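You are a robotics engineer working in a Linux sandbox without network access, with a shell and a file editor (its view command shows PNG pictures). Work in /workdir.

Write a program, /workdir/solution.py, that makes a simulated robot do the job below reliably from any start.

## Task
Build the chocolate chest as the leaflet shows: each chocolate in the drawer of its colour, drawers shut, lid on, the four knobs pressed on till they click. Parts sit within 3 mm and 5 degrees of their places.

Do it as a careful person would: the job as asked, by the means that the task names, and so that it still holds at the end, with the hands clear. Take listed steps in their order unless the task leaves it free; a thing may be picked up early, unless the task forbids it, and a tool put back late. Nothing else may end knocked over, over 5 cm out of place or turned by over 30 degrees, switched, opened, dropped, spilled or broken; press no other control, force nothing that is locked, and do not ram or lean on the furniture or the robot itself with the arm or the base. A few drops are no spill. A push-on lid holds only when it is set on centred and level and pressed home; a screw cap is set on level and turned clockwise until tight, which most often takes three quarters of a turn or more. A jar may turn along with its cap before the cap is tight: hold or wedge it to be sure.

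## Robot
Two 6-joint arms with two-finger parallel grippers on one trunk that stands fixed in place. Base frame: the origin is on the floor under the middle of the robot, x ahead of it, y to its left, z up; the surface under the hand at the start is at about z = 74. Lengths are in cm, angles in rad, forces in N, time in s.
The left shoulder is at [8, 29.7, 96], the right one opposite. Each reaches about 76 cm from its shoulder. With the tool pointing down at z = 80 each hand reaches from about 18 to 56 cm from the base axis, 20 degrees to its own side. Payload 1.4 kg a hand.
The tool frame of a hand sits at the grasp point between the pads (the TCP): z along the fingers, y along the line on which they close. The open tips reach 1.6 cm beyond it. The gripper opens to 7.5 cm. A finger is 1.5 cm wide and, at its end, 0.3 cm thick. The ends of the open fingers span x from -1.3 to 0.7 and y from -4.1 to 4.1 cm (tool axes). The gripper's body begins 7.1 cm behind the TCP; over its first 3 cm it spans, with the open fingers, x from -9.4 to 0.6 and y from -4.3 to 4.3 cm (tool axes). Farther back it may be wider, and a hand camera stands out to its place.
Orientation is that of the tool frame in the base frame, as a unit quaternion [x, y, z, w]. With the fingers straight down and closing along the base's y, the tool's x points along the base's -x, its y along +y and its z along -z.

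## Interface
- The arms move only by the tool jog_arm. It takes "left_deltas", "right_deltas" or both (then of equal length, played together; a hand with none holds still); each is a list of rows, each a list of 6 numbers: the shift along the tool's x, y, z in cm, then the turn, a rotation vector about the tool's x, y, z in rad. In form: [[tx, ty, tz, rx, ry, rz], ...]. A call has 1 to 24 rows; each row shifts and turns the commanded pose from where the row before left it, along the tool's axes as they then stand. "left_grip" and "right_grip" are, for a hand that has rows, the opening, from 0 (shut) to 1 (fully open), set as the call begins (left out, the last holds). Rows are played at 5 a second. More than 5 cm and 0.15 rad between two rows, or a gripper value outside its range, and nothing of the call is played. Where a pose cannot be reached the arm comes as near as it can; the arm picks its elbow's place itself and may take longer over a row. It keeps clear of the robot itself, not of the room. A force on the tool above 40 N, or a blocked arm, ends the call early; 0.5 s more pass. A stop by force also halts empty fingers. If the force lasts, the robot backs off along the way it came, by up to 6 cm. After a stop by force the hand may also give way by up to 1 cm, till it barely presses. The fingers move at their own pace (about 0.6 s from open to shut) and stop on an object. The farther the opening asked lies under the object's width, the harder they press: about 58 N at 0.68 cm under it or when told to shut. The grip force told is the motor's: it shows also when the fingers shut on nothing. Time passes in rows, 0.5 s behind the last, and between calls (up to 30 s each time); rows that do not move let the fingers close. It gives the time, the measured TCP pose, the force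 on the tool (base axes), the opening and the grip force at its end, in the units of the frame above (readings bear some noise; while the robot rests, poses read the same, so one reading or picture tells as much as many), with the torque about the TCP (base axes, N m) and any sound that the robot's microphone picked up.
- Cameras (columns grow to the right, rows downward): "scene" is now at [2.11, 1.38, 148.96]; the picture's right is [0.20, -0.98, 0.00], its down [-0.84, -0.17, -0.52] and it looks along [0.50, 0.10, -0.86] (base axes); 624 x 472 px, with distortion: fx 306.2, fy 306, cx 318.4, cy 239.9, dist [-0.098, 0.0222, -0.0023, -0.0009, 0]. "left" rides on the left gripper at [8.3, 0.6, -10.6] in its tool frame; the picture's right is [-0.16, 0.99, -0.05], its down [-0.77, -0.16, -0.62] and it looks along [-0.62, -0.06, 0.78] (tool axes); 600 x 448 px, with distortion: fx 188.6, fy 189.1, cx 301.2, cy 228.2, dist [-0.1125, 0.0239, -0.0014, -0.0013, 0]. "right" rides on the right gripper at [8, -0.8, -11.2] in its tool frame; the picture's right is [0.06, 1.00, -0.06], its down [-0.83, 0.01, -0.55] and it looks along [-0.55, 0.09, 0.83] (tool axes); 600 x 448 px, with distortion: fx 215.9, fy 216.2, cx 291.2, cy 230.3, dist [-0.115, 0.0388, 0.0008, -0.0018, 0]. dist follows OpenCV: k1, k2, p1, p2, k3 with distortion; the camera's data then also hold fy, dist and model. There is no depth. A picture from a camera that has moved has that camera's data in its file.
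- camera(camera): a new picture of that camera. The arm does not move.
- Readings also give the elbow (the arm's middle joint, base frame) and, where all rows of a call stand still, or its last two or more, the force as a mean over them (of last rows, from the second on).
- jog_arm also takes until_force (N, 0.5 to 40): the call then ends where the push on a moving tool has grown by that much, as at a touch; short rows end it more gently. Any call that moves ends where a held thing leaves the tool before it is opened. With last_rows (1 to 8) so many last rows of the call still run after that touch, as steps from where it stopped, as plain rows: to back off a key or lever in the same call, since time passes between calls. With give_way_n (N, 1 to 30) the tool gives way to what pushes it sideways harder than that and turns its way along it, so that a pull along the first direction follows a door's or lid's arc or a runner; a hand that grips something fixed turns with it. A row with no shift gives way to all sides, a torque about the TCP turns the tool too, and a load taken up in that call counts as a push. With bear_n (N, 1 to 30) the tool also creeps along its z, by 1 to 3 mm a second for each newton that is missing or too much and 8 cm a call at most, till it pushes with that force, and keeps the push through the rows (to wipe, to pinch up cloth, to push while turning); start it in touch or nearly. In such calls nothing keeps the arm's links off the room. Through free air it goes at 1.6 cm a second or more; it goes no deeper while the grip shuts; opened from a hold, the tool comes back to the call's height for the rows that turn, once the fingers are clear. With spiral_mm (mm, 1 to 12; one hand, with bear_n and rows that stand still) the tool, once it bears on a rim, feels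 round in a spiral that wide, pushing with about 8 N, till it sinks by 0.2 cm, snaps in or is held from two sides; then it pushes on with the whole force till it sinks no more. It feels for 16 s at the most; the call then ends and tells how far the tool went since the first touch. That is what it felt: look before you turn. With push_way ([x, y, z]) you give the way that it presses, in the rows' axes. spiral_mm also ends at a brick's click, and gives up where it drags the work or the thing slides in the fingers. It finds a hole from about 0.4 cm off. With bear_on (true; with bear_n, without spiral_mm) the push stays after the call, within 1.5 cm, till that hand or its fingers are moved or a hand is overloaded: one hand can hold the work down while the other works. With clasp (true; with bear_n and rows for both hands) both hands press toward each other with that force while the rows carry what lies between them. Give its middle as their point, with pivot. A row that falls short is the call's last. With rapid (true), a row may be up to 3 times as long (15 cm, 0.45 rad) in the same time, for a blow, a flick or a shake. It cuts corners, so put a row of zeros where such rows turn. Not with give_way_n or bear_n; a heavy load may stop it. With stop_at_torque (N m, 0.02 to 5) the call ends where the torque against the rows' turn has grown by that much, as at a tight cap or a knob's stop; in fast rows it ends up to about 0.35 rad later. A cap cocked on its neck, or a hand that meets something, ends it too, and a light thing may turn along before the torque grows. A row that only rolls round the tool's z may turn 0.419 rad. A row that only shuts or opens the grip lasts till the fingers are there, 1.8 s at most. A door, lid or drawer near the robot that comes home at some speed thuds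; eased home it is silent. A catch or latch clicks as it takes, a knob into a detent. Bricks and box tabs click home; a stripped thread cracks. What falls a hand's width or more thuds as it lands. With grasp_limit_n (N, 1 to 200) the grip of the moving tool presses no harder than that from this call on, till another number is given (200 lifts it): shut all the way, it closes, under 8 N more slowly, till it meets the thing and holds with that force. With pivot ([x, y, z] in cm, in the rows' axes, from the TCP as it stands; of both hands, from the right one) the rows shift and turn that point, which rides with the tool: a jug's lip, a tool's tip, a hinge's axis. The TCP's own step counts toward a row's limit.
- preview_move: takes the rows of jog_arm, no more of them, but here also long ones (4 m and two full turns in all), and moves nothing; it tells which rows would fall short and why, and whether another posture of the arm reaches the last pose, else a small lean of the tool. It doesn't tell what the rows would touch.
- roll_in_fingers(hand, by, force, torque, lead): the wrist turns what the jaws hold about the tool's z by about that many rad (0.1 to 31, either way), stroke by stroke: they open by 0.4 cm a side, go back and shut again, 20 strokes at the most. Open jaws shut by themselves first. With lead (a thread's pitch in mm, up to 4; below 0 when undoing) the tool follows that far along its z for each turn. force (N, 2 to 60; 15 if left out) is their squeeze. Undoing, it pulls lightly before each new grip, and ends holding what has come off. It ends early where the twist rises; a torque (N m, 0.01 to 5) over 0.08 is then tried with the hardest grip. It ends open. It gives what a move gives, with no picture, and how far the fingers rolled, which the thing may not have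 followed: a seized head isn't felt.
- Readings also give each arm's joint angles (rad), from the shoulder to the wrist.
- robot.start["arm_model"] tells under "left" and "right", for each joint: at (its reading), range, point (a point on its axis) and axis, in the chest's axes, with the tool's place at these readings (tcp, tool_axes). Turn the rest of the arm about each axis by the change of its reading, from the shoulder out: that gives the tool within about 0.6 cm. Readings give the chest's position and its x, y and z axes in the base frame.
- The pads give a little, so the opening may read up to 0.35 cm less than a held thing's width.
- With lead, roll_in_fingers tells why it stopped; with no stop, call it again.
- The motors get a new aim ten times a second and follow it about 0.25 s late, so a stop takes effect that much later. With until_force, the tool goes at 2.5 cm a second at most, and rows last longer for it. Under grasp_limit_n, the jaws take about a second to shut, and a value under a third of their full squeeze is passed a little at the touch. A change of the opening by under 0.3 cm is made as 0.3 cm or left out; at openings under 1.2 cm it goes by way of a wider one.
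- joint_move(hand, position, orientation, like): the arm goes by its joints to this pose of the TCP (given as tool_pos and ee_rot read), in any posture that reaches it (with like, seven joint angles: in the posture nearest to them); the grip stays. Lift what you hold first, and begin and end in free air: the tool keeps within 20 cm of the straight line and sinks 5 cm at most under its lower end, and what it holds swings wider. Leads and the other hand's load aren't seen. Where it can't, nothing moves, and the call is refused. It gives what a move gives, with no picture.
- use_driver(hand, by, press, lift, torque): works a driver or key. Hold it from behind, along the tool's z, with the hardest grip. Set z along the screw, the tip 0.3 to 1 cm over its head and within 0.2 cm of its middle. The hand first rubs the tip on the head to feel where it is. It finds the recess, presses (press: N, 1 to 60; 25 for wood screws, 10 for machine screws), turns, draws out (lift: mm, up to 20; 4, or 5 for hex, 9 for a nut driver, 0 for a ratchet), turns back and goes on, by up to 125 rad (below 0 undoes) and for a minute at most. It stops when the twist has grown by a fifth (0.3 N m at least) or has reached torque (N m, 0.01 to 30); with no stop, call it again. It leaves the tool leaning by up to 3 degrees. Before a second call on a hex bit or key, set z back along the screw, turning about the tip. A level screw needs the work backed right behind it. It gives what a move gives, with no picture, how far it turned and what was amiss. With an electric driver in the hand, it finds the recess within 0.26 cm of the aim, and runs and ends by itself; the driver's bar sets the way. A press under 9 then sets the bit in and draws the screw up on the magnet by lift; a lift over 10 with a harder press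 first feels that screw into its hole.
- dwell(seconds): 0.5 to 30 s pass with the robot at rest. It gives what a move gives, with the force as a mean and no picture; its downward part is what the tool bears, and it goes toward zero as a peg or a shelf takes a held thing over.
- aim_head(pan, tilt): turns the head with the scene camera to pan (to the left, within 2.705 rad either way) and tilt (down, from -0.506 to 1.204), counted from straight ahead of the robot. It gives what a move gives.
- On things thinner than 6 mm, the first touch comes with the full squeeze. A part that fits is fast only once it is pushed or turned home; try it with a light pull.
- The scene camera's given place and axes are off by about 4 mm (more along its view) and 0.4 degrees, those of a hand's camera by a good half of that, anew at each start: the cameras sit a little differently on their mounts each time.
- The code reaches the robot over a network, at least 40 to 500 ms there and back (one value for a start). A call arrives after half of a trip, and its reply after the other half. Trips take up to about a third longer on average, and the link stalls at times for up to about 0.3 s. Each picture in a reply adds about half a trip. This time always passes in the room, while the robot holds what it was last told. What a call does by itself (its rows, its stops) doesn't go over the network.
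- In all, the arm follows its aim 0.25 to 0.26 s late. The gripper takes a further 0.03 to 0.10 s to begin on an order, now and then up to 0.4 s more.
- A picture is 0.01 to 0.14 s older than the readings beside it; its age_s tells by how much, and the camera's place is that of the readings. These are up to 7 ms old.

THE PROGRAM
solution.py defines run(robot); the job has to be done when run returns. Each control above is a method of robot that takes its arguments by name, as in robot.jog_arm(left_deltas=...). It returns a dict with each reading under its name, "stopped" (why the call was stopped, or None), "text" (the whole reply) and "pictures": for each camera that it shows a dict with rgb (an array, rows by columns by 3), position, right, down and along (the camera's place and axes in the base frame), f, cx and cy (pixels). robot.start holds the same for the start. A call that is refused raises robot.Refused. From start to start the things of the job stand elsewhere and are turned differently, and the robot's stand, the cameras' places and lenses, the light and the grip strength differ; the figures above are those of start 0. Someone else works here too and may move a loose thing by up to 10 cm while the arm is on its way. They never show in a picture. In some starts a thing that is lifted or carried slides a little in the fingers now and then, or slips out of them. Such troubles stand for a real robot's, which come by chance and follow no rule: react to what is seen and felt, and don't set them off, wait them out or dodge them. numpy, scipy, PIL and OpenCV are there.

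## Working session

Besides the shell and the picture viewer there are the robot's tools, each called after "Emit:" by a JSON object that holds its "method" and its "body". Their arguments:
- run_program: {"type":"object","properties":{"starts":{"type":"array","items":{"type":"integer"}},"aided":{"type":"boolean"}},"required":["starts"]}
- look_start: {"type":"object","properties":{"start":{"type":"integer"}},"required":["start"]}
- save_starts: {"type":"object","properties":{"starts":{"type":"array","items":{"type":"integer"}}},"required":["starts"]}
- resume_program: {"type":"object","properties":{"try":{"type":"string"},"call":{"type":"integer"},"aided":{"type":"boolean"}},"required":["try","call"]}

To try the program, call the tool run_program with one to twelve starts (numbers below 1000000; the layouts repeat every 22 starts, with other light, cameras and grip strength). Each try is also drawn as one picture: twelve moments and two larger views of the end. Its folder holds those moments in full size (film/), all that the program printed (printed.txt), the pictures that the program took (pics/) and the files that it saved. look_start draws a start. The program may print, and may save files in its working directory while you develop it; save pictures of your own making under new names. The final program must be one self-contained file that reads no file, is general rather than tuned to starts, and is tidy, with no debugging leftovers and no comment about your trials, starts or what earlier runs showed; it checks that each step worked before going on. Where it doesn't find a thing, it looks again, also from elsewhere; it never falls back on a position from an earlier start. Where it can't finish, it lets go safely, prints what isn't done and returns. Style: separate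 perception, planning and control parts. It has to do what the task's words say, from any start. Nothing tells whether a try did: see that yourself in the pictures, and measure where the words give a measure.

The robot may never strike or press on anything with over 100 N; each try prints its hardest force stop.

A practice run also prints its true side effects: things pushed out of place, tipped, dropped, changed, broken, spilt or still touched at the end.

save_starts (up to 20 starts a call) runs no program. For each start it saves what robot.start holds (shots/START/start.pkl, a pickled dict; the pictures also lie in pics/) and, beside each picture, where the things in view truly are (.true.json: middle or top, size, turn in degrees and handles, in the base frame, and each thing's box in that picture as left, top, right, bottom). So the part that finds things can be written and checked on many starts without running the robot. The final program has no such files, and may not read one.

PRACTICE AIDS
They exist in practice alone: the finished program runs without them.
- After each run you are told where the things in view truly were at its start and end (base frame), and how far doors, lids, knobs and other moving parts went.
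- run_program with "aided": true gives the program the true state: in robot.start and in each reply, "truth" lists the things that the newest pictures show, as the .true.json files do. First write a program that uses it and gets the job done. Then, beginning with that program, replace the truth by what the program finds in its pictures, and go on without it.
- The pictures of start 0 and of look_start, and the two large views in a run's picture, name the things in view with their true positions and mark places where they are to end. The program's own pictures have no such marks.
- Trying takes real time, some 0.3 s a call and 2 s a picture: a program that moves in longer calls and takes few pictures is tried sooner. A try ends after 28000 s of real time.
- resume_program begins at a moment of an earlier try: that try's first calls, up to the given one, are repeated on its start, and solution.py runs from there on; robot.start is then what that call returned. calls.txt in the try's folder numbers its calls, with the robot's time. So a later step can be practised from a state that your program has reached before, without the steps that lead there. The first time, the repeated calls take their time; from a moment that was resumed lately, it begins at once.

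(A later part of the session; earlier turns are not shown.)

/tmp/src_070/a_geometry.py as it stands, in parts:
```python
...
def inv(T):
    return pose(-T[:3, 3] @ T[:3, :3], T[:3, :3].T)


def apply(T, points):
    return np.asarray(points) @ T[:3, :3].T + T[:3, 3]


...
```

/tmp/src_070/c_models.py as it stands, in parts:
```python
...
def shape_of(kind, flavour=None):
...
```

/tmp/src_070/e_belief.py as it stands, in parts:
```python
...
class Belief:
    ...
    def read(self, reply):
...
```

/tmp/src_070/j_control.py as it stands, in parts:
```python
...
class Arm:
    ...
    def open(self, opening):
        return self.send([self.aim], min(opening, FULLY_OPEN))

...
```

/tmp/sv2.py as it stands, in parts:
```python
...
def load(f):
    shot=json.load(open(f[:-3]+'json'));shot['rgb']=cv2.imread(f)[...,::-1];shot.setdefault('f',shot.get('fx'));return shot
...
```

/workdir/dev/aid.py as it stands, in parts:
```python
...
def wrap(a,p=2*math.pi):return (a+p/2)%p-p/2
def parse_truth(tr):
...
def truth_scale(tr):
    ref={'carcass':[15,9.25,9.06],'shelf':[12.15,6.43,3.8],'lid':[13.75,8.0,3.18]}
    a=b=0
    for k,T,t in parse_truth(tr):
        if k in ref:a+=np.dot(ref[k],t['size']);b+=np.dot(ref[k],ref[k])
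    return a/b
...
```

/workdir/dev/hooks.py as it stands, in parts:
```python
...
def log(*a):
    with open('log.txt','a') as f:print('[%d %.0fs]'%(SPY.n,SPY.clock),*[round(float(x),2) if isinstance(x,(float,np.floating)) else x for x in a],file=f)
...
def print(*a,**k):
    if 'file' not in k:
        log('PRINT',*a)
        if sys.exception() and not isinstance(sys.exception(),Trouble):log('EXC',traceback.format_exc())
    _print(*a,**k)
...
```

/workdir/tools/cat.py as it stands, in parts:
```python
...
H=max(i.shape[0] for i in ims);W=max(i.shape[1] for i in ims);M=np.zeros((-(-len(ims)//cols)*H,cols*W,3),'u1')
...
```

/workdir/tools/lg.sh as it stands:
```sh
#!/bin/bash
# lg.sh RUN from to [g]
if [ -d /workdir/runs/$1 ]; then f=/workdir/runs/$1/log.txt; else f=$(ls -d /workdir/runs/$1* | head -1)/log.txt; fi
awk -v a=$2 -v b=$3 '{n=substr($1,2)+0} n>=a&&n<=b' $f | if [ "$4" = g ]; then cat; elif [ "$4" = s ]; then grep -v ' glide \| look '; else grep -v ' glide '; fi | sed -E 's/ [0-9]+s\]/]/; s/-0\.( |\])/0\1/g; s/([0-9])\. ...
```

```bash
cd /workdir && cat dev/aid.py | head -40; cat > /tmp/ce.py <<'E'
exec(open('/workdir/dev/lib2.py').read())
import re
rows=[]
for run in sorted(glob.glob('/workdir/runs/0[4-9]*')+glob.glob('/workdir/runs/1*')):
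    if len(sys.argv)>1 and os.path.basename(run)<sys.argv[1]:continue
    if not os.path.exists(run+'/log.txt'):continue
    L=open(run+'/log.txt').read().split('\n');last=None
    for n,l in enumerate(L):
        if 'PICK' in l:last=None
        m=re.match(r'\[(\d+) \d+s\] STEER (\w+) chocolate \[\s*(\S+)\s+(\S+)\s*\] (\w+) \[(.*?)\]',l)
        if not m or float(m[4])<3 or last==m[2]:continue
        last=m[2]
        fails=0
        for l2 in L[n:]:
            if 'INSERTED' in l2 or 'Setback' in l2:break
            fails+='STEER' in l2 and 'False' in l2
        f=run+'/ov/%03d.pkl'%int(m[1])
        if not os.path.exists(f):continue
        d=pickle.load(open(f,'rb'))
        if len(d)<9 or not d[8]:continue
        cam,gain,told,mat,gap,items=d[:6];tr={k:(T,t) for k,T,t in parse_truth(d[8])}
        D={k:(T,s) for k,T,s,*_ in items}
        if ('carcass',None) not in D or m[2]+' chocolate' not in tr or 'carcass' not in tr:continue
        C,s=D['carcass',None];H=inv(C)@D[cam][0]
        mid=shape_of('chocolate','red').middle*s
        b=apply(inv(C)@D['chocolate',m[2]][0],mid)
        t=apply(inv(tr['carcass'][0]),tr[m[2]+' chocolate'][1]['centre'])
        ch=inv(D[cam][0])@D['chocolate',m[2]][0]
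        e=(t-b)*10;e[0]*=np.sign(H[0,0])
        rows.append((os.path.basename(run),m[1],cam[0],'up' if H[2,3]>9 else 'lo',round(s,3),'ts',round(truth_scale(d[8]),3),'bay %+d'%np.sign(b[0]),'e',e.round(1),'tilt',tr[m[2]+' chocolate'][1]['tilt'],'ch',ch[:3,3].round(2),'fails',fails))
for r in rows:
    if r[3]=='lo' or r[-1]:print(*r)
for h in 'lr':
  for u in ('lo','up'):
    E=np.array([r[9] for r in rows if r[2]==h and r[3]==u]);print(h,u,len(E),E.mean(0).round(1),E.std(0).round(1))
E
python3 /tmp/ce.py 056 | sed -E 's/  */ /g; s/\[ /[/g; s/ \]/]/g' | cut -c1-190
```

```text
np.set_printoptions(precision=2,suppress=True,linewidth=200)
def wrap(a,p=2*math.pi):return (a+p/2)%p-p/2
def parse_truth(tr):
    out=[]
    for t in tr:
        n=t['name'];w=n.split()
        k={'chest carcass':'carcass','gold divider':'divider','white shelf insert':'shelf','gold bow lid':'lid','gold drawer knob':'knob'}.get(n)
        if 'paper drawer' in n:k=w[0]+' drawer'
        if 'foil chocolate' in n:k=w[0]+' chocolate'
        if not k:continue
        T=pose([*t['centre'][:2],t['foot_top_z'][0]],rot_z(rad(t['yaw'])))
        if 'drawer' in k:T=T@pose([0,0.25,0])
        out.append((k,T,t))
    return out
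def truth_scale(tr):
    ref={'carcass':[15,9.25,9.06],'shelf':[12.15,6.43,3.8],'lid':[13.75,8.0,3.18]}
    a=b=0
    for k,T,t in parse_truth(tr):
        if k in ref:a+=np.dot(ref[k],t['size']);b+=np.dot(ref[k],ref[k])
    return a/b
def overlay(view,zoom=2,focus=None,size=None):
    v=cv2.resize(np.clip(view.image[...,::-1],0,255).astype('u1'),None,fx=zoom,fy=zoom,interpolation=cv2.INTER_CUBIC)
    placed=view.bodies();st=view.stage(list(placed.values()));c=view.lens.centre
    for i,k in enumerate(placed):
        if isinstance(k,tuple):continue
        o=st.outline(i,5/zoom+1)
        if k is focus and len(o.pixels):c=o.pixels.mean(0)
        col=(255,255,0) if view.confirms(k) else (0,0,255) if k in view.fits else (0,255,255)
        for u in o.pixels:
            u=np.round((u+.5)*zoom-.5).astype(int);v[u[1]:u[1]+1+(zoom>2),u[0]:u[0]+1+(zoom>2)]=col
    if size:
        x0,y0=(np.clip(c-size/2,0,np.array(view.lens.size)-size)*zoom).astype(int);v=v[y0:y0+int(size*zoom),x0:x0+int(size*zoom)]
    return np.ascontiguousarray(v[::-1,::-1] if view.name!='scene' else v)
def grid(ims,cols,f):
    H=max(i.shape[0] for i in ims);W=max(i.shape[1] for i in ims);M=np.zeros((-(-len(ims)//cols)*H,cols*W,3),'u1')
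    for k,i in enumerate(ims): M[k//cols*H:k//cols*H+i.shape[0],k%cols*W:k%cols*W+i.shape[1]]=i
    cv2.imwrite(f,M)
058_start1001 341 r lo 1.037 ts 1.035 bay +1 e [1.4 -0.8 2.5] tilt 9 ch [0.15 -0.04 2.69] fails 0
058_start1001 403 l lo 1.037 ts 1.035 bay -1 e [1.3 0.5 0.1] tilt 5 ch [-0.16 -0.07 2.34] fails 0
058_start1001 597 l up 1.036 ts 1.035 bay +1 e [1.5 0.2 1.1] tilt 6 ch [-0.4 -0.04 2.22] fails 1
058_start1001 674 l up 1.036 ts 1.035 bay -1 e [0.7 -0. 0.7] tilt 7 ch [-0.21 -0.04 2.34] fails 1
058_start1003 277 l lo 0.931 ts 0.929 bay +1 e [-0.1 -0.1 -0.4] tilt 8 ch [-0.04 -0.03 2.36] fails 0
058_start1003 306 l lo 0.931 ts 0.929 bay -1 e [-0.4 0.1 0.2] tilt 7 ch [-0.12 -0.05 2.19] fails 0
058_start1005 275 r lo 0.947 ts 0.94 bay +1 e [0. -0.4 -0.8] tilt 7 ch [-0.13 -0.05 2.23] fails 0
058_start1005 336 l lo 0.946 ts 0.94 bay -1 e [-0. 0.5 -0.4] tilt 5 ch [-0.53 -0.04 1.86] fails 1
058_start1006 289 r lo 0.991 ts 0.991 bay +1 e [0.8 0.6 -0.6] tilt 6 ch [-0.23 -0.05 2.07] fails 0
058_start1006 478 l lo 0.992 ts 0.991 bay +1 e [0.2 -0.2 0.1] tilt 7 ch [-0.03 -0.05 2.27] fails 0
058_start1006 545 l lo 0.992 ts 0.991 bay -1 e [-0.5 1. -0.9] tilt 6 ch [-0.14 -0.05 2.48] fails 0
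058_start1006 773 l up 0.992 ts 0.991 bay +1 e [1.4 0.5 1.3] tilt 6 ch [-0.08 -0.04 2.5] fails 1
058_start1009 337 l lo 1.005 ts 1.005 bay +1 e [0.4 0.9 -1.] tilt 7 ch [-0.04 -0.05 2.26] fails 0
058_start1009 371 l lo 1.005 ts 1.005 bay -1 e [1.2 0.3 -0.2] tilt 5 ch [-0.12 -0.07 2.33] fails 0
058_start1010 314 l lo 0.918 ts 0.918 bay +1 e [0.1 0.3 1.1] tilt 6 ch [-0.05 -0.04 2.17] fails 0
058_start1010 345 l lo 0.919 ts 0.918 bay -1 e [0.9 0.4 -1.2] tilt 7 ch [-0.04 -0.04 2.2] fails 0
058_start61 439 l lo 0.917 ts 0.919 bay +1 e [0.1 -0.6 1.1] tilt 6 ch [-0.37 -0.03 2.25] fails 0
058_start61 472 l lo 0.917 ts 0.919 bay -1 e [-1.3 0.2 -1.9] tilt 6 ch [-0.04 -0.04 2.31] fails 0
058_start62 328 l lo 1.048 ts 1.047 bay +1 e [0.9 1. -0.7] tilt 7 ch [-0.2 0.01 2.33] fails 0
067_start1012 429 l lo 0.993 ts 0.997 bay +1 e [-0.3 -0.7 0.8] tilt 6 ch [0.21 -0.08 2.43] fails 0
067_start1012 495 l lo 0.994 ts 0.997 bay -1 e [1.2 -0.4 0.6] tilt 6 ch [0.02 -0.06 2.13] fails 0
067_start1014 269 r lo 0.938 ts 0.939 bay +1 e [0.4 -0.5 -1.1] tilt 7 ch [-0.01 -0.05 1.84] fails 4
067_start1014 398 l lo 0.939 ts 0.939 bay -1 e [0.5 0.1 -0.5] tilt 6 ch [-0.1 -0.04 2.31] fails 0
067_start1016 302 r lo 1.051 ts 1.047 bay +1 e [0.6 0.5 -1.1] tilt 6 ch [-0.02 -0.03 2.18] fails 0
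067_start1016 369 l lo 1.051 ts 1.047 bay -1 e [1.4 -0.1 0.9] tilt 6 ch [0.12 -0.02 2.57] fails 0
067_start1017 305 l lo 0.914 ts 0.915 bay +1 e [0.7 -0.2 1.3] tilt 5 ch [-0.22 -0.03 2.34] fails 0
067_start1017 374 l lo 0.914 ts 0.915 bay -1 e [0.3 -0.1 0.1] tilt 7 ch [-0.36 -0.04 2.01] fails 0
067_start1017 593 l up 0.915 ts 0.915 bay -1 e [0.8 -0.6 1.4] tilt 1 ch [-0.13 -0.04 1.74] fails 4
067_start1018 407 l lo 1.027 ts 1.027 bay +1 e [1.1 -0.4 0.2] tilt 6 ch [-0.07 -0.04 2.49] fails 0
067_start1018 465 l lo 1.027 ts 1.027 bay -1 e [1.6 0.5 0.5] tilt 11 ch [0.23 -0.05 2.45] fails 0
067_start62 393 l lo 1.049 ts 1.047 bay +1 e [0.5 0.2 -0.9] tilt 7 ch [-0.04 -0.05 2.19] fails 0
067_start62 438 l lo 1.049 ts 1.047 bay -1 e [1. -0.1 -0.8] tilt 6 ch [0.13 -0.06 2.45] fails 0
067_start62 708 r up 1.049 ts 1.047 bay -1 e [0.9 -0.2 -1.] tilt 6 ch [-0.08 -0.05 1.99] fails 3
069_start404 449 l lo 0.928 ts 0.929 bay +1 e [0.7 -0.1 0.9] tilt 11 ch [-0.03 -0.04 2.27] fails 0
069_start404 479 l lo 0.928 ts 0.929 bay -1 e [0.3 0. -0.] tilt 12 ch [-0. -0.03 2.2] fails 0
069_start417 232 r lo 0.923 ts 0.921 bay +1 e [0.1 0. -0.3] tilt 6 ch [-0.04 -0.04 1.85] fails 5
069_start417 358 r lo 0.923 ts 0.921 bay +1 e [0.3 0.1 -0.9] tilt 5 ch [0. -0.04 1.94] fails 0
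069_start417 417 l lo 0.923 ts 0.921 bay -1 e [0.3 0.7 0.9] tilt 6 ch [-0.12 -0.05 2.19] fails 0
071_start1021 302 l lo 0.914 ts 0.915 bay +1 e [-0.3 -0.6 0.2] tilt 6 ch [-0.59 -0.03 1.86] fails 2
071_start1021 366 l lo 0.915 ts 0.915 bay -1 e [0.3 -0.2 0.3] tilt 6 ch [-0.21 -0.03 2.2] fails 0
071_start1033 251 r lo 0.925 ts 0.921 bay +1 e [-0.3 1.2 -1.4] tilt 6 ch [-0.31 -0.05 2.08] fails 0
071_start1033 285 l lo 0.925 ts 0.921 bay -1 e [-0.5 0.5 -0.5] tilt 6 ch [0.07 -0.07 2.07] fails 0
071_start1035 398 r lo 1.045 ts 1.035 bay +1 e [-0. 0.1 -1.2] tilt 6 ch [0.02 -0.05 2.47] fails 0
071_start1035 460 l lo 1.046 ts 1.035 bay -1 e [-0.7 -0.3 -2.3] tilt 7 ch [-0.17 -0.08 2.33] fails 5
071_start1035 569 l lo 1.048 ts 1.035 bay -1 e [0.4 0.3 -1.6] tilt 5 ch [0.01 -0.06 2.31] fails 5
071_start1035 678 l lo 1.049 ts 1.035 bay -1 e [-1. 0.3 -2.1] tilt 6 ch [-0.05 -0.05 2.39] fails 4
071_start1036 319 r lo 0.938 ts 0.939 bay +1 e [-0. 0.3 -0.7] tilt 5 ch [0.33 -0.01 2.41] fails 0
071_start1036 382 l lo 0.938 ts 0.939 bay -1 e [0.8 -0.9 -1.] tilt 6 ch [-0.13 -0.04 2.07] fails 0
l lo 33 [0.3 0.1 -0.2] [0.7 0.5 0.9]
l up 21 [0.6 -0. 0.6] [0.6 0.4 0.5]
r lo 10 [0.3 0.1 -0.6] [0.5 0.6 1.1]
r up 15 [0.5 0.1 0.2] [0.5 0.4 1.1]
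```

```bash
cd /workdir && cat > tools/tt.py <<'E'
# tt.py RUN from to names... : true poses in the carcass's frame, when they change
exec(open('/workdir/dev/lib2.py').read())
run='/workdir/runs/'+sys.argv[1];last={}
for f in sorted(glob.glob(run+'/ov/*.pkl'),key=lambda f:int(os.path.basename(f)[:-4])):
    n=int(os.path.basename(f)[:-4])
    if not int(sys.argv[2])<=n<=int(sys.argv[3]):continue
    d=pickle.load(open(f,'rb'));L=parse_truth(d[8] or []);C=[(T,t) for k,T,t in L if k=='carcass']
    if not C:continue
    for k,T,t in L:
        if k in sys.argv[4:]:
            v=np.r_[apply(inv(C[0][0]),t['centre']),wrap(t['yaw']-C[0][1]['yaw'],360)/10,t['tilt']/10] if k!='carcass' else np.r_[t['centre'],t['yaw']/10,t['tilt']/10]
            if k not in last or abs(v-last[k]).max()>.16:print(n,k,v[:3].round(2),v[3:]*10,t['foot_top_z']);last[k]=v
E
python3 tools/tt.py 071_start1035 200 980 carcass 'red drawer' divider | sed -E 's/  */ /g' | head -60; tools/lg.sh 071_start1035 740 835 | cut -c1-150 | head -50
```

```text
203 carcass [41.7 -2.2 78. ] [-132. 0.] [73.4, 82.7]
203 divider [0.01 0.28 2.6 ] [0. 1.] [74.2, 77.8]
203 red drawer [-34. -10.96 1.7 ] [25. 90.] [73.4, 76.8]
265 carcass [42. -2.5 78. ] [-131. 0.] [73.4, 82.7]
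265 red drawer [-34.21 -10.79 1.7 ] [24. 90.] [73.4, 76.8]
267 carcass [42.2 -2.7 78. ] [-131. 0.] [73.4, 82.7]
267 red drawer [-34.23 -11.07 1.7 ] [24. 90.] [73.4, 76.8]
287 carcass [42.4 -2.8 78. ] [-131. 0.] [73.4, 82.7]
287 red drawer [-34.18 -11.29 1.7 ] [24. 90.] [73.4, 76.8]
333 carcass [43.1 -2.1 78. ] [-134. 0.] [73.4, 82.7]
333 red drawer [-32.55 -13.08 1.7 ] [27. 90.] [73.4, 76.8]
344 red drawer [-32.55 -13.08 4.1 ] [27. 91.] [75.7, 79.2]
349 red drawer [-3.69 -8.56 4. ] [ 1. 91.] [75.7, 79.2]
352 red drawer [-3.46 -7.65 3.1 ] [ 1. 90.] [74.8, 78.2]
356 red drawer [-3.29 -6.24 2.9 ] [ 1. 90.] [74.6, 78.1]
358 red drawer [-3.34 -4.89 2.9 ] [ 0. 91.] [74.5, 78.0]
360 red drawer [-3.3 -2.91 2.6 ] [ 1. 91.] [74.2, 77.8]
373 red drawer [-3.25 -0.08 2.5 ] [ 0. 90.] [74.2, 77.6]
414 carcass [43.5 -2.6 78. ] [-132. 0.] [73.4, 82.7]
414 red drawer [-3.27 -0.25 2.5 ] [ 0. 90.] [74.2, 77.6]
732 carcass [43.6 -2.8 78.1] [-131. 0.] [73.4, 82.8]
748 red drawer [-3.44 -0.47 2.5 ] [-1. 90.] [74.2, 77.6]
753 carcass [43.9 -3.1 78. ] [-130. 0.] [73.4, 82.7]
753 red drawer [-3.2 -1.64 2.8 ] [ 0. 90.] [74.2, 78.2]
773 carcass [43.6 -3.6 79.7] [-130. 2.] [74.8, 84.6]
773 divider [0.09 0.21 2.9 ] [0. 2.] [75.9, 79.5]
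773 red drawer [-3.12 -1.57 3. ] [ 0. 90.] [75.7, 79.9]
775 carcass [41.1 -3.8 78.5] [-132. 3.] [73.4, 83.6]
775 divider [0.08 0.21 3. ] [0. 4.] [74.6, 78.3]
783 carcass [41.6 -3.1 78. ] [-132. 0.] [73.4, 82.7]
783 divider [-0.06 0.22 2.6 ] [-1. 1.] [74.2, 77.8]
783 red drawer [-3.2 -1.53 2.8 ] [ 0. 90.] [74.2, 78.2]
798 carcass [42.2 -3.5 78. ] [-135. 0.] [73.4, 82.7]
798 red drawer [-3.18 -0.92 2.8 ] [ 0. 90.] [74.2, 78.2]
813 carcass [43. -5.5 78. ] [-134. 0.] [73.4, 82.7]
829 carcass [45. -7.8 78. ] [-136. 0.] [73.4, 82.7]
857 carcass [44.4 -8.2 79.7] [-136. 2.] [74.8, 84.7]
857 divider [0.07 0.07 2.9 ] [0. 2.] [75.9, 79.5]
857 red drawer [-3.09 -1.04 3. ] [-1. 90.] [75.7, 80.0]
859 carcass [41. -3.7 79. ] [-132. 3.] [74.0, 84.1]
867 carcass [41.5 -2.8 78. ] [-132. 0.] [73.4, 82.7]
867 divider [0.07 0.07 2.6 ] [0. 0.] [74.2, 77.8]
867 red drawer [-3.17 -0.97 2.8 ] [-1. 90.] [74.2, 78.3]
885 carcass [41.8 -3. 78. ] [-134. 0.] [73.4, 82.7]
900 carcass [43.6 -4.7 78. ] [-137. 0.] [73.4, 82.7]
914 carcass [45.4 -6.4 78. ] [-139. 0.] [73.4, 82.7]
[740] look l [0.2 0.1 0.2 0 0 0.1] 5 | red choc 1 0.95 0.69 0.21 [0 0 0.1 0 0 0] | red drawer 0 0.00 0.00 0.00 [0 0 0 0 0 0] | carcass 1 0.91 0.92 0.8
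[740] STEER red choc [-0.07 3.4] True [-0.3 -0.2 -1.6] [-0.3 -0.2 -1.6] F [1 -1 0]
[743] look l [-0.4 0.4 0.2 0 -0.1 0] 3 | red choc 0 0.00 0.00 0.00 [0 0 0 0 0 0] | red drawer 0 0.00 0.00 0.00 [0 0 0 0 0 0] | carcass 1 0.94 0.90 0.7
[746] look l [-0.4 -0.1 0.5 0 -0.1 0] 3 | red choc 0 0.00 0.00 0.00 [0 0 0 0 0 0] | red drawer 0 0.00 0.00 0.00 [0 0 0 0 0 0] | carcass 1 0.94 0.91 0.
[746] STEER red choc [-0.07 1.2] True [0 -0.7 0] [0 -0.7 0] F [0 1 0]
[748] look l [0.2 0.3 -0.4 0.1 0.1 0.1] 3 | red choc 0 0.00 0.00 0.00 [0 0 0 0 0 0] | red drawer 0 0.00 0.00 0.00 [0 0 0 0 0 0] | carcass 1 0.93 0.91 
[748] STEER red choc [-0.07 0.45] True [-0.2 0.6 0.9] [-0.2 0.6 0.9] F [0 1 1]
[750] look l [0 -0.2 0.4 0 -0.1 0] 3 | red choc 0 0.00 0.00 0.00 [0 0 0 0 0 0] | red drawer 0 0.00 0.00 0.00 [0 0 0 0 0 0] | carcass 1 0.91 0.91 0.82 
[750] STEER red choc [0 0.2] True [-0.1 0.1 2.9] [-0.1 0.1 2.9] F [0 -1 2]
[753] look l [0.2 0.3 0.1 -0.1 0 0] 5 | red choc 0 0.00 0.00 0.00 [0 0 0 0 0 0] | red drawer 1 1.00 0.98 0.01 [-0.1 0 0 0 0 0.1] | carcass 1 0.80 0.91
[753] LOOKAT [46 0 76]
[756] look l [-0.6 0.3 0.6 -0.2 0.1 -0.2] 6 | red choc 1 0.84 1.00 0.98 [1.4 0.6 0.6 -0.2 0.5 0] | red drawer 1 0.51 0.99 0.84 [0.3 -14.1 0.9 -0.3 0.1
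[756] INSERTED red choc [1 1.2 0.6 -0.3 0.5 24.9]
[756] TRUE red choc [0.3 -11.2 2.7] 7
[757] CHECKPOINT 4
[761] SURVEY missing [] wall [0.01 -1 0 59.64] off []
[761] PICK carcass right wall [-3 3.66 7.9] 42 0 at [44.3 -2.2 0] -130 up [0 0 1]
[765] look r [-0.1 -0.1 0.5 0 -0.1 -0.1] 6 | carcass 1 0.75 0.94 0.62 [1.9 0.6 0 0 0 -0.5]
[769] look r [-0.1 0.1 0.9 -0.1 -0.1 -0.1] 5 | carcass 1 0.76 0.95 0.65 [0 0 0 0 0 -0.1]
[771] gap 0.27 of 0.34 60.3
[773] look r [-0.1 -0.2 0.3 0 -0.1 -0.2] 5 | carcass 1 0.76 0.99 0.63 [0.2 0.3 0.4 0.1 0.2 -0.1]
[773] SETDOWN carcass [42 -2] -132 [0 0 1]
[775] look r [-0.1 0.1 0.5 -0.1 -0.1 -0.1] 4 | carcass 1 0.77 0.99 0.63 [0 0 0 0 0 0]
[783] look r [0.8 -0.3 0.8 0 0.1 -0.1] 6 | carcass 1 0.71 0.90 0.44 [0.3 0.4 0 0 0 0.3]
[798] look l [1.9 -0.1 1.1 -0.2 0.4 0.1] 6 | red drawer 1 0.50 0.97 1.00 [-0.3 -2.6 0 0 -0.1 0.6] | carcass 1 0.51 0.80 0.76 [-0.9 5.7 0 0 0 -0.9]
[804] RELAX left [2 63 2 54 17 -13]
[813] look l [2.2 -0.1 0.4 -0.1 0.3 0.1] 7 | red drawer 1 0.49 0.98 1.00 [-0.1 -4 0 0.1 0 1] | carcass 1 0.63 0.77 0.71 [9 21.2 0 0 0 -0.3]
[820] RELAX left [-2 64 13 58 24 -5]
[829] look l [-0.3 0.5 -1.1 0.1 -0.2 0.1] 6 | red drawer 1 0.59 0.97 1.00 [-0.4 -3.8 0 0.1 -0.1 0.3] | carcass 1 0.72 0.80 0.71 [1 30.8 0 0 0 -2.5]
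[829] PRINT Setback: the red drawer does not go home.
[833] SURVEY missing [] wall [0.01 -1 0 59.64] off []
[833] PICK red drawer left wall [0 -3.22 3] 0 0 at [47.5 -4.4 0.8] -135 up [0 0 1]
```

```bash
cd /workdir && python3 tools/ov.py 071_start1035 2.5 190 3 373r 414r 414 753r 756r 798r; grep -o '"[a-z_]*"' shots/0/pics/000_scene.true.json | sort | uniq -c
```

```text
     13 "box"
     16 "centre"
     16 "foot_top_z"
     16 "name"
     16 "size"
      1 "things"
     16 "tilt"
      1 "time_s"
     16 "yaw"
```

View /tmp/ov.png

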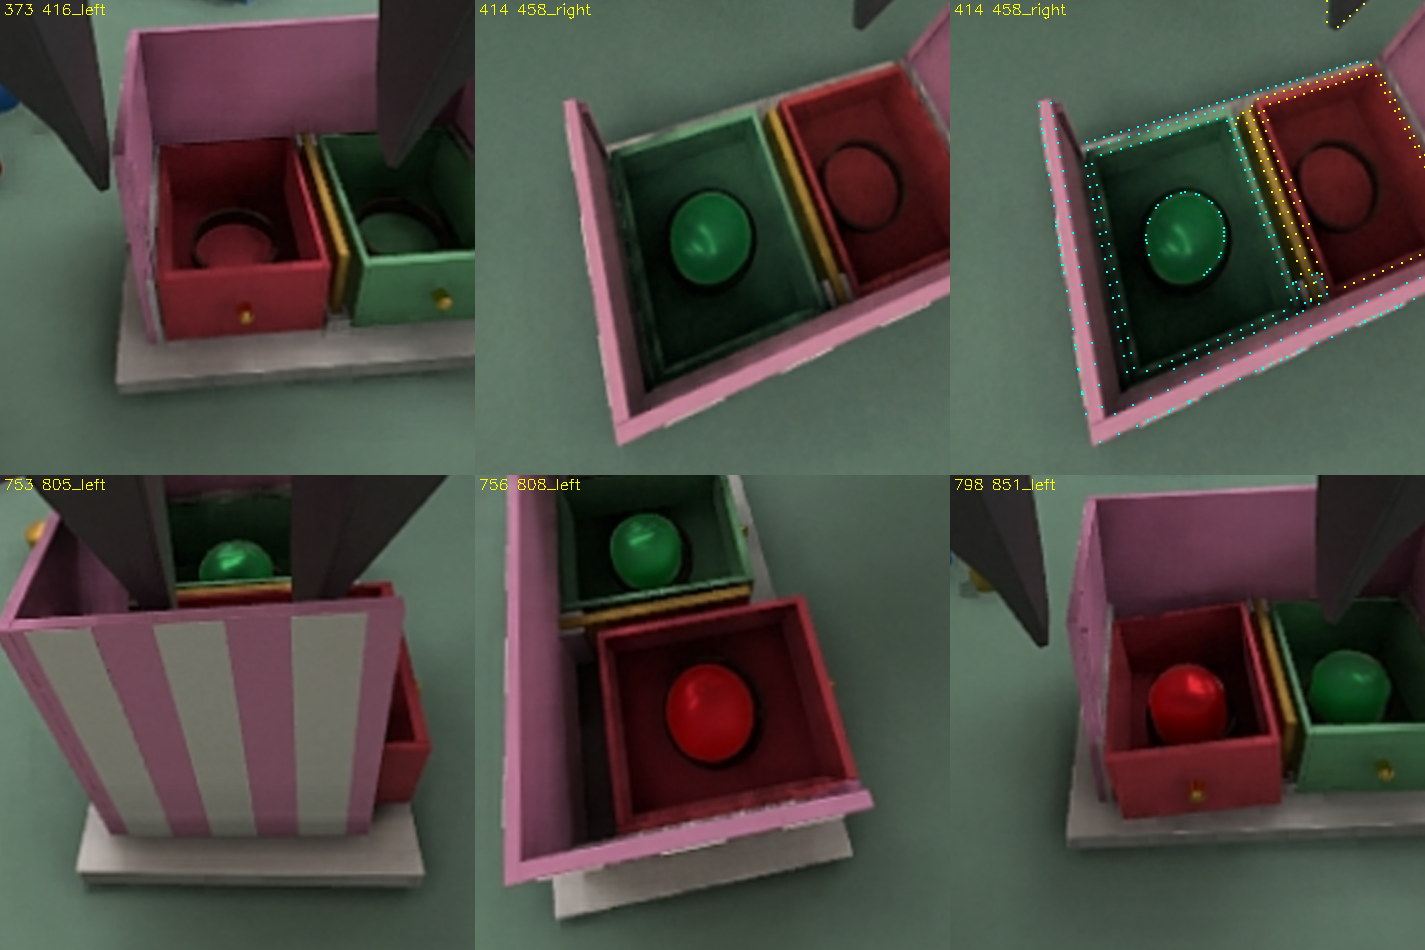

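```bash
cd /workdir; cat src/j_control.py
```

```text
# =============================================================================
# Control: soft joints with friction, steered by their readings and by sight
# =============================================================================

FRICTION = np.array([4, 1, 6, 6, 6, 5]) / 1000
SHOULDER_FRICTION_BY_LOAD = 0.0014
STOP_SCATTER = np.array([1.0, 1.5, 2.0, 2.0, 2.2, 2.0]) / 1000
RUN_UP = np.array([0, 12, -13, 14, 12, 12]) / 1000
STIFFNESS = np.array([80, 80, 80, 10, 10, 10]) * 100
JOINT_SETS = np.array(list(itertools.product((0.0, 1.0), repeat=6)))


class Trouble(Exception):
    """A step did not work out; it may be tried again."""


class Link:
    """The robot's controls, with an ear for clicks and for word that an arm touches something."""

    def __init__(self, robot):
        self.robot, self.clicks, self.leaning = robot, 0, False

    def call(self, control, **arguments):
        try:
            reply = getattr(self.robot, control)(**arguments)
        except self.robot.Refused as refusal:
            raise Trouble(f"{control} is refused: {refusal}") from refusal
        self.clicks += any(line.startswith("heard") and ("snap" in line or "click" in line)
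                           for line in reply["text"].splitlines())
        self.leaning = "leant on" in reply["text"]
        return reply


def gauge(tool, points, axes, tolerance):
    """The matrix that turns a shift and turn of the tool into errors of points that it carries.

    The errors are taken along `axes`, in units of `tolerance` (for all, by axis or by point).
    """
    return np.vstack([np.c_[axes.T, -axes.T @ skew(point - tool[:3, 3])] / allowed[:, None]
                      for point, allowed in zip(points, np.broadcast_to(tolerance, points.shape))]
                     + [np.eye(6)[3:] / 0.06])


def tool_gauge(tool, tolerance):
    return gauge(tool, apply(tool, [(0, -2, 1), (0, 2, 1), (-1, 0, -1)]), np.eye(3), tolerance)


def play(aims, **options):
    """Play motor aims, given for one arm or both, as rows; False if the robot stopped early."""
    link, belief = next((arm.link, arm.belief) for arm in aims)
    reply = link.call("jog_arm", **{arm.hand + "_deltas": arm.rows(aims[arm]) for arm in aims}, **options)
    belief.read(reply)
    for arm in aims:
        arm.aim = arm.q if reply["stopped"] else aims[arm][-1]
        pressed = abs(arm.aim - arm.q) > 0.003
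        belief.arms[arm.hand].play[pressed] = np.sign(arm.aim - arm.q)[pressed]
    if reply["stopped"]:
        for arm in aims:
            arm.restate()
        for part in (arm.holding() for arm in aims):
            if part and "left the tool" in reply["stopped"]:
                belief.lose(part)
                raise Trouble(f"the {part.name} has slipped out")
    return not reply["stopped"]


def clasp(rest, forces):
    """Let arms push with given forces, without leaving their `rest` postures."""
    goals = {arm: q + jacobian(arm.hand, q)[:3].T @ forces[arm] / STIFFNESS for arm, q in rest.items()}
    count = max(len(arm.steps(arm.aim, goal, 0.8)) for arm, goal in goals.items())
    return play({arm: [*np.linspace(arm.aim, goal, min(count, 22) + 1)[1:], goal]
                 for arm, goal in goals.items()})


class Arm:
    """One arm. It keeps the commanded pose, and learns how far each joint stops short of it."""

    def __init__(self, link, belief, hand):
        self.link, self.belief, self.hand = link, belief, hand
        self.aim, self.grasp = self.q, None
        self.bias, self.friction, self.way = np.zeros(6), FRICTION.copy(), np.zeros(6)
        self.restate()

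    @property
    def q(self):
        return self.belief.arms[self.hand].q

    @property
    def gap(self):
        return self.belief.arms[self.hand].gap

    @property
    def tool(self):
        return self.belief.pose(self.hand)

    def holding(self):
        return next((part for part in self.belief.parts if part.parent == self.hand), None)

    def restate(self):
        """Set the commanded pose outright, so that program and robot agree on it."""
        T = forward(self.hand, np.clip(self.aim, JOINT_LOW + 0.01, JOINT_HIGH - 0.01))
        with suppress(Trouble):
            self.belief.read(self.link.call(
                "joint_move", hand=self.hand, position=T[:3, 3].tolist(),
                orientation=Rotation.from_matrix(T[:3, :3]).as_quat().tolist()))

    def relax(self):
        """Drop what is left of the last command, and with it any push."""
        if self.send(self.steps(self.aim, self.q, 3.0)):
            self.restate()

    def rows(self, aims):
        poses = [forward(self.hand, q) for q in [self.aim, *aims]]
        return [untwist(inv(a) @ b).tolist() for a, b in zip(poses, poses[1:])]

    def send(self, aims, opening=None, **options):
        if opening is not None:
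            options[self.hand + "_grip"] = float(np.clip(opening / FULLY_OPEN, 0, 1))
        return all(play({self: aims[first:first + 24]}, **options) for first in range(0, len(aims), 24))

    def steps(self, start, goal, step):
        """Even steps of the joints, each within `step` cm and the turn that a row allows."""
        for count in itertools.count(int(abs(goal - start).max() / 0.14) + 1):
            aims = np.linspace(start, goal, count + 1)
            poses = [forward(self.hand, q) for q in aims]
            if (np.array([separation(a, b) for a, b in zip(poses, poses[1:])]) < (step, 0.13)).all():
                return list(aims[1:])

    def sweep(self, postures, opening=None, step=3.2):
        """Pass through postures; if the robot stops on the way, go on more slowly."""
        for number, posture_ in enumerate(postures, 1):
            for slower in (1, 2, 3):
                aims = self.steps(self.aim, posture_, step / slower)
                if number == len(postures):
                    aims[-1:] = [posture_ + ([self.aim, *aims][-2] - posture_) * k for k in (0.3, 0, 0)]
                if self.send(aims, opening):
                    break
            else:
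                return False
        return self.arrived()

    def arrived(self):
        """The robot holds back from its own body without a word; the readings tell."""
        there = abs(self.aim - self.q).max() < 0.06 and not self.link.leaning
        if not there:
            self.relax()
        return there

    def travel(self, q, opening=None):
        if abs(q - self.q).max() > 0.3:
            self.restate()
        held = [part for part in self.belief.located() if part.root().parent == self.hand]
        back = inv(self.tool)
        room = Room(self.belief, self.hand, dict.fromkeys(held))
        load = [(part.shape, back @ self.belief.pose(part)) for part in held]
        return self.sweep(room.route(self.q, q, max(self.gap, opening or 0), load), opening)

    def shut(self, squeeze, opening):
        return self.send([self.aim], opening, grasp_limit_n=squeeze)

    def open(self, opening):
        return self.send([self.aim], min(opening, FULLY_OPEN))

    def motors(self, T):
        """Motor angles that truly bring the tool to T, with all known errors taken out."""
        q = self.belief.motors_for(self.hand, T, -0.02)
        if q is None:
            return None
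        return q + self.belief[self.hand, "offset"] - self.belief.joint_error(self.hand, q)

    def lead(self, way):
        """How far the aim of each joint must be ahead of it to move it that way."""
        load = abs(gravity_torques(self.hand, self.q)) * np.eye(6)[1]
        return self.bias + way * (self.friction + SHOULDER_FRICTION_BY_LOAD * load)

    def follow(self, moves, **options):
        """Turn the joints by each row of `moves` in turn, leading them by friction and play."""
        belief, taken_up = self.belief, self.belief.arms[self.hand].play
        way, furthest, aims = np.zeros(6), np.zeros(6), []
        for move in moves:
            turning = abs(move - furthest) > np.where(way == 0, 1e-5, 0.002)
            way = np.where(turning, np.sign(move - furthest), way)
            furthest = np.where((move - furthest) * way > 0, move, furthest)
            slack = -belief[self.hand, "play"] * (way - taken_up) * abs(way)
            aims += self.steps(aims[-1] if aims else self.aim, self.q + move + slack + self.lead(way), 4.5)
        self.way = way
        return self.send(aims + aims[-1:], **options)

    def glide(self, poses, step=0.6, care=None, **options):
        """Move the tool along straight lines.

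        `care` is a gauge of the errors that matter. Joints whose move would add more scatter
        than it removes error stay where they are.
        """
        path = [U for a, b in zip([self.tool, *poses], poses) for U in straight(a, b, step, 0.1)]
        targets = [self.motors(T) for T in [self.tool, *path]]
        if any(q is None for q in targets):
            return False
        moves = np.array(targets[1:]) - targets[0]
        active, wanted = self.choose_joints(moves, care)
        moves += np.outer(np.linspace(0, 1, len(moves) + 1)[1:], wanted - moves[-1])
        return self.follow(moves * active, **options)

    def withdraw(self, way=None):
        for distance in (3, 2):
            if self.glide([backed_off(self.tool, distance, way)], step=1.0):
                break

    def lift(self, up):
        """Raise the hand; if its load sticks, pull harder by aiming higher."""
        start = self.tool
        for height in (2.5, 3.5, 4.5, 6.0):
            goals = [shifted(start, up * height * share) for share in (1, 0.7, 0.4, 0)]
            self.glide([next((T for T in goals if self.motors(T) is not None), start)])
            if (self.tool[:3, 3] - start[:3, 3]) @ up > 1.0:
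                break

    def nudge(self, T, care):
        """A small move. Most joints would stick and then jump, so they take a run-up."""
        start, goal = self.motors(self.tool), self.motors(T)
        if start is None or goal is None:
            return False
        active, wanted = self.choose_joints(np.array([goal - start]), care)
        return self.follow([wanted - RUN_UP * active * k for k in (1, 1, 0.5, 0)])

    def choose_joints(self, moves, care):
        J = (tool_gauge(self.tool, 0.1) if care is None else care) @ jacobian(
            self.hand, self.q + moves[-1] + self.belief[self.hand, "offset"])
        needed, choices = abs(moves).max(axis=0) > 0.02, []
        for active in JOINT_SETS[(JOINT_SETS >= needed).all(axis=1)]:
            wanted = moves[-1] * active
            wanted += np.linalg.solve((J * active).T @ (J * active) + np.eye(6) * 300,
                                      (J * active).T @ J @ (moves[-1] - wanted))
            miss = np.sum((J @ (wanted - moves[-1])) ** 2) + np.sum((J * active * STOP_SCATTER) ** 2)
            choices.append((miss + 1e3 * (not active.any()), active, wanted))
        return min(choices, key=lambda choice: choice[0])[1:]

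    def learn_friction(self, start):
        """After a move through free air: see how far the joints have stopped short."""
        error = (self.aim - self.q - self.lead(self.way)).clip(-0.012, 0.012) * abs(self.way)
        error *= (abs(self.q - start) > 0.0012) | (error * self.way > 0) | (RUN_UP != 0)
        self.bias = (self.bias + 0.4 * error).clip(-0.015, 0.015)
        self.friction = (self.friction + 0.15 * error * self.way).clip(FRICTION - 0.004, 0.015)

    def miss(self, T, care):
        """The largest error by a gauge, between the tool and T."""
        tool = self.tool
        return abs(care @ np.r_[T[:3, 3] - tool[:3, 3], rot_log(T[:3, :3] @ tool[:3, :3].T)]).max()

    def trim(self, T, care, tries=4):
        """Correct by the readings till the tool is at T, as the gauge has it."""
        for _ in range(tries):
            start, near = self.q, separation(self.tool, T)[0] < 0.8
            if self.miss(T, care) < 1 or not (
                    (self.nudge(T, care) if near else self.glide([T], 1.0)) and self.arrived()):
                break
            self.learn_friction(start)
        return self.miss(T, care) < 1
```

```bash
cd /workdir && tools/lg.sh 071_start1035 744 753 g | cut -c1-150; tools/lg.sh 071_start1035 466 475 g | cut -c1-150; grep -E '^ *(749|750|751|752)\b' runs/071_start1035/calls.txt | cut -c1-420
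```

```text
[744] glide l nudge left [-0.5 1 0.1 0.2 -0.2 0.5] aim-q [0 17 -4 5 7 5] way [0 1 0 0 1 1] dq [2 -6 9 -8 2 9] q2 -0.25
[745] glide l nudge left [0.3 0 -0.5 0.2 0.1 -0.6] aim-q [0 1 -3 0 5 6] way [0 0 0 0 1 1] dq [2 -5 10 -11 -2 -10] q2 -0.26
[746] look l [-0.4 -0.1 0.5 0 -0.1 0] 3 | red choc 0 0.00 0.00 0.00 [0 0 0 0 0 0] | red drawer 0 0.00 0.00 0.00 [0 0 0 0 0 0] | carcass 1 0.94 0.91 0.
[746] STEER red choc [-0.07 1.2] True [0 -0.7 0] [0 -0.7 0] F [0 1 0]
[747] glide l True left [-0.2 0.5 -0.4 0.4 0 -0.2] aim-q [-1 19 -4 -1 3 -6] way [0 1 0 -1 0 -1] dq [2 -10 18 -16 1 -3] q2 -0.25
[748] look l [0.2 0.3 -0.4 0.1 0.1 0.1] 3 | red choc 0 0.00 0.00 0.00 [0 0 0 0 0 0] | red drawer 0 0.00 0.00 0.00 [0 0 0 0 0 0] | carcass 1 0.93 0.91 
[748] STEER red choc [-0.07 0.45] True [-0.2 0.6 0.9] [-0.2 0.6 0.9] F [0 1 1]
[749] glide l True left [-0.3 0.7 -3.3 0 0.1 -0.3] aim-q [1 3 13 -13 -1 -1] way [0 0 1 -1 0 0] dq [2 2 7 -10 -1 -5] q2 -0.25
[750] look l [0 -0.2 0.4 0 -0.1 0] 3 | red choc 0 0.00 0.00 0.00 [0 0 0 0 0 0] | red drawer 0 0.00 0.00 0.00 [0 0 0 0 0 0] | carcass 1 0.91 0.91 0.82 
[750] STEER red choc [0 0.2] True [-0.1 0.1 2.9] [-0.1 0.1 2.9] F [0 -1 2]
[752] glide l True left [-1 2.1 -3.3 -0.6 -0.1 0.1] aim-q [-1 -10 -13 9 1 1] way [0 -1 -1 1 0 0] dq [3 9 1 1 2 0] q2 -0.27
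[753] look l [0.2 0.3 0.1 -0.1 0 0] 5 | red choc 0 0.00 0.00 0.00 [0 0 0 0 0 0] | red drawer 1 1.00 0.98 0.01 [-0.1 0 0 0 0 0.1] | carcass 1 0.80 0.91
[753] LOOKAT [46 0 76]
[466] look l [0.2 0.2 0.2 0 0 0.1] 3 | red choc 0 0.00 0.00 0.00 [0 0 0 0 0 0] | red drawer 0 0.00 0.00 0.00 [0 0 0 0 0 0] | carcass 1 0.93 0.91 0.80 
[466] STEER red choc [-0.07 1.2] True [0.6 0 -0.7] [0.6 0 -0.7] F [0 0 0]
[467] glide l True left [-0.7 1.3 -3.6 0.1 0.6 0.1] aim-q [-1 23 -2 -12 6 -4] way [0 1 0 -1 1 -1] dq [6 -1 15 -17 -12 -2] q2 -0.23
[468] look l [0.3 0.6 -0.3 0 0.1 0.1] 3 | red choc 0 0.00 0.00 0.00 [0 0 0 0 0 0] | red drawer 0 0.00 0.00 0.00 [0 0 0 0 0 0] | carcass 1 0.92 0.91 0.
[469] glide l True left [-0.4 -0.2 -2.6 0.4 0.7 -0.2] aim-q [-1 20 0 -17 1 4] way [0 1 0 -1 0 1] dq [6 -4 16 -21 -13 -6] q2 -0.23
[470] look l [0.3 0.2 0.1 0 0 0.1] 3 | red choc 0 0.00 0.00 0.00 [0 0 0 0 0 0] | red drawer 0 0.00 0.00 0.00 [0 0 0 0 0 0] | carcass 1 0.93 0.92 0.80 
[470] STEER red choc [-0.07 0.45] True [0 -0.4 2.6] [0 -0.4 2.6] F [-1 1 1]
[471] glide l True left [-0.8 -0.3 -5 0.3 0.7 -0.1] aim-q [-1 27 -3 -21 0 1] way [0 1 0 -1 0 0] dq [6 4 12 -22 -12 -5] q2 -0.23
[472] look l [0.1 0.3 -0.1 0 0 0.1] 3 | red choc 0 0.00 0.00 0.00 [0 0 0 0 0 0] | red drawer 0 0.00 0.00 0.00 [0 0 0 0 0 0] | carcass 1 0.93 0.89 0.80
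[473] glide l True left [-1 -0.1 -5 0.2 0.7 -0.1] aim-q [-1 26 -2 -22 0 0] way [0 1 0 -1 0 0] dq [7 4 12 -21 -13 -5] q2 -0.23
[474] look l [0 0.1 0 0 0 0] 3 | red choc 0 0.00 0.00 0.00 [0 0 0 0 0 0] | red drawer 0 0.00 0.00 0.00 [0 0 0 0 0 0] | carcass 1 0.92 0.91 0.80 [0 0.1
[474] STEER red choc [0 0.2] False [0 -0.8 5] [0 -0.8 5] F [-2 2 2]
[475] glide l True left [0.4 -0.1 -3 -0.1 0.8 -0.1] aim-q [-2 -12 -11 4 7 2] way [0 -1 -1 1 1 0] dq [5 7 3 -8 -16 -5] q2 -0.27
749 1119.9 s jog_arm
750 1120.2 s camera
751 1121.7 s jog_arm
752 1123.5 s jog_arm
```

```bash
cd /workdir && cat > /tmp/c3.py <<'E'
exec(open('/workdir/dev/lib2.py').read())
run='/workdir/runs/'+sys.argv[1];fl=sys.argv[2]
for n in map(int,sys.argv[3:]):
    d=pickle.load(open(run+'/ov/%03d.pkl'%n,'rb'));cam,gain,told,mat,gap,items=d[:6];tr={k:(T,t) for k,T,t in parse_truth(d[8])}
    D={k:(T,s) for k,T,s,*_ in items};C,s=D['carcass',None];H=inv(C)@D[cam][0];Ct=tr['carcass'][0]
    b=apply(inv(C)@D['chocolate',fl][0],shape_of('chocolate','red').middle*s)
    print(n,'gap',gap,'tcp',H[:3,3],'belief',b,*[(k,apply(inv(Ct),tr[k][1]['centre']),np.array(tr[k][1]['foot_top_z'])-Ct[2,3],tr[k][1]['tilt'],tr[k][1]['size']) for k in (fl+' chocolate',fl+' drawer') if k in tr])
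E
python3 /tmp/c3.py 071_start1035 red 460 466 470 474 490 740 746 748 750 753 756| sed -E 's/array//g; s/  */ /g'; python3 /tmp/c3.py 071_start1035 green 398 402 406 408 414 | sed -E 's/array//g; s/  */ /g'
```

```text
460 gap 2.75 tcp [-3.72 -0.09 7.32] belief [-3.19 0.05 6.23] ('red chocolate', ([-3.11, 0.02, 6. ]), ([4.6, 7.4]), 7, [2.9, 2.9, 2.3]) ('red drawer', ([-3.27, -0.25, 2.5 ]), ([0.8, 4.2]), 90, [5.5, 3.4, 7.6])
466 gap 2.75 tcp [-3.75 -0.13 4.76] belief [-3.22 0. 3.67] ('red chocolate', ([-3.11, 0.02, 3.5 ]), ([2.1, 4.9]), 6, [2.9, 2.9, 2.3]) ('red drawer', ([-3.27, -0.25, 2.5 ]), ([0.8, 4.2]), 90, [5.5, 3.4, 7.6])
470 gap 2.75 tcp [-3.8 -0.16 4.31] belief [-3.27 -0.03 3.21] ('red chocolate', ([-3.19, -0.05, 3. ]), ([1.7, 4.4]), 6, [2.9, 2.9, 2.3]) ('red drawer', ([-3.2 , -0.19, 2.5 ]), ([0.8, 4.2]), 90, [5.5, 3.4, 7.6])
474 gap 2.75 tcp [-3.8 -0.13 4.29] belief [-3.28 0. 3.19] ('red chocolate', ([-3.19, 0.01, 3. ]), ([1.7, 4.4]), 6, [2.9, 2.9, 2.3]) ('red drawer', ([-3.2 , -0.13, 2.5 ]), ([0.8, 4.2]), 90, [5.5, 3.4, 7.6])
490 gap 2.75 tcp [-3.73 -0.03 4.42] belief [-3.19 0.1 3.32] ('red chocolate', ([-3.18, 0.15, 3.2 ]), ([1.8, 4.5]), 6, [2.9, 2.9, 2.3]) ('red drawer', ([-3.34, -0.12, 2.5 ]), ([0.8, 4.3]), 90, [5.5, 3.4, 7.6])
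740 gap 2.7 tcp [-3.84 -0.34 7. ] belief [-3.41 -0.21 5.89] ('red chocolate', ([-3.42, -0.19, 5.7 ]), ([4.3, 7.1]), 6, [2.9, 2.9, 2.3]) ('red drawer', ([-3.36, -0.4 , 2.5 ]), ([0.8, 4.2]), 90, [5.5, 3.4, 7.6])
746 gap 2.7 tcp [-3.81 -0.37 4.86] belief [-3.38 -0.25 3.74] ('red chocolate', ([-3.35, -0.26, 3.6 ]), ([2.2, 4.9]), 5, [2.9, 2.9, 2.3]) ('red drawer', ([-3.36, -0.4 , 2.5 ]), ([0.8, 4.2]), 90, [5.5, 3.4, 7.6])
748 gap 2.7 tcp [-3.83 -0.24 4.16] belief [-3.39 -0.12 3.05] ('red chocolate', ([-3.34, -0.12, 2.9 ]), ([1.5, 4.2]), 5, [2.9, 2.9, 2.3]) ('red drawer', ([-3.44, -0.47, 2.5 ]), ([0.8, 4.2]), 90, [5.5, 3.4, 7.6])
750 gap 2.7 tcp [-3.82 -0.22 4.09] belief [-3.39 -0.11 2.98] ('red chocolate', ([-3.41, -0.05, 2.8 ]), ([1.5, 4.2]), 5, [2.9, 2.9, 2.3]) ('red drawer', ([-3.44, -0.47, 2.5 ]), ([0.8, 4.2]), 90, [5.5, 3.4, 7.6])
753 gap 3.2 tcp [-3.78 -0.44 7.34] belief [-3.32 0.17 2.34] ('red chocolate', ([-3.22, -1.14, 2.6 ]), ([1.2, 4. ]), 7, [2.9, 2.9, 2.3]) ('red drawer', ([-3.2 , -1.64, 2.8 ]), ([0.8, 4.8]), 90, [5.5, 3.4, 7.6])
756 gap 7.49 tcp [ 1.5 -1.66 12.8 ] belief [-3.19 -1.12 2.5 ] ('red chocolate', ([-3.26, -0.98, 2.6 ]), ([1.2, 4. ]), 7, [2.9, 2.9, 2.3]) ('red drawer', ([-3.3 , -1.54, 2.8 ]), ([0.8, 4.8]), 90, [5.5, 3.4, 7.6])
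398 gap 2.78 tcp [ 3.68 -0.21 7.36] belief [ 3.33 -0. 6.12] ('green chocolate', ([3.32, 0.01, 6. ]), ([4.6, 7.3]), 6, [2.9, 2.9, 2.3]) ('green drawer', ([ 3.32, -0.13, 2.5 ]), ([0.8, 4.2]), 90, [5.5, 3.4, 7.6])
402 gap 2.78 tcp [ 3.69 -0.25 5.11] belief [ 3.34 -0.03 3.86] ('green chocolate', ([3.32, 0.01, 3.7 ]), ([2.4, 5.1]), 6, [2.9, 2.9, 2.3]) ('green drawer', ([ 3.32, -0.13, 2.5 ]), ([0.8, 4.2]), 90, [5.5, 3.4, 7.6])
406 gap 2.78 tcp [ 3.7 -0.23 4.17] belief [ 3.35 -0.01 2.92] ('green chocolate', ([ 3.39, -0.06, 2.8 ]), ([1.5, 4.2]), 6, [2.9, 2.9, 2.3]) ('green drawer', ([ 3.32, -0.13, 2.5 ]), ([0.8, 4.2]), 90, [5.5, 3.4, 7.6])
408 gap 2.78 tcp [ 3.6 -0.15 3.87] belief [3.25 0.07 2.62] ('green chocolate', ([3.25, 0.08, 2.5 ]), ([1.2, 3.9]), 6, [2.9, 2.9, 2.3]) ('green drawer', ([ 3.32, -0.13, 2.5 ]), ([0.8, 4.2]), 90, [5.5, 3.4, 7.6])
414 gap 7.49 tcp [ 1.65 -5.02 12.3 ] belief [3.3 0.15 2.48] ('green chocolate', ([3.34, 0.18, 2.3 ]), ([1.1, 3.5]), 0, [2.9, 2.9, 2.3]) ('green drawer', ([ 3.39, -0.18, 2.5 ]), ([0.8, 4.2]), 90, [5.5, 3.4, 7.6])
```

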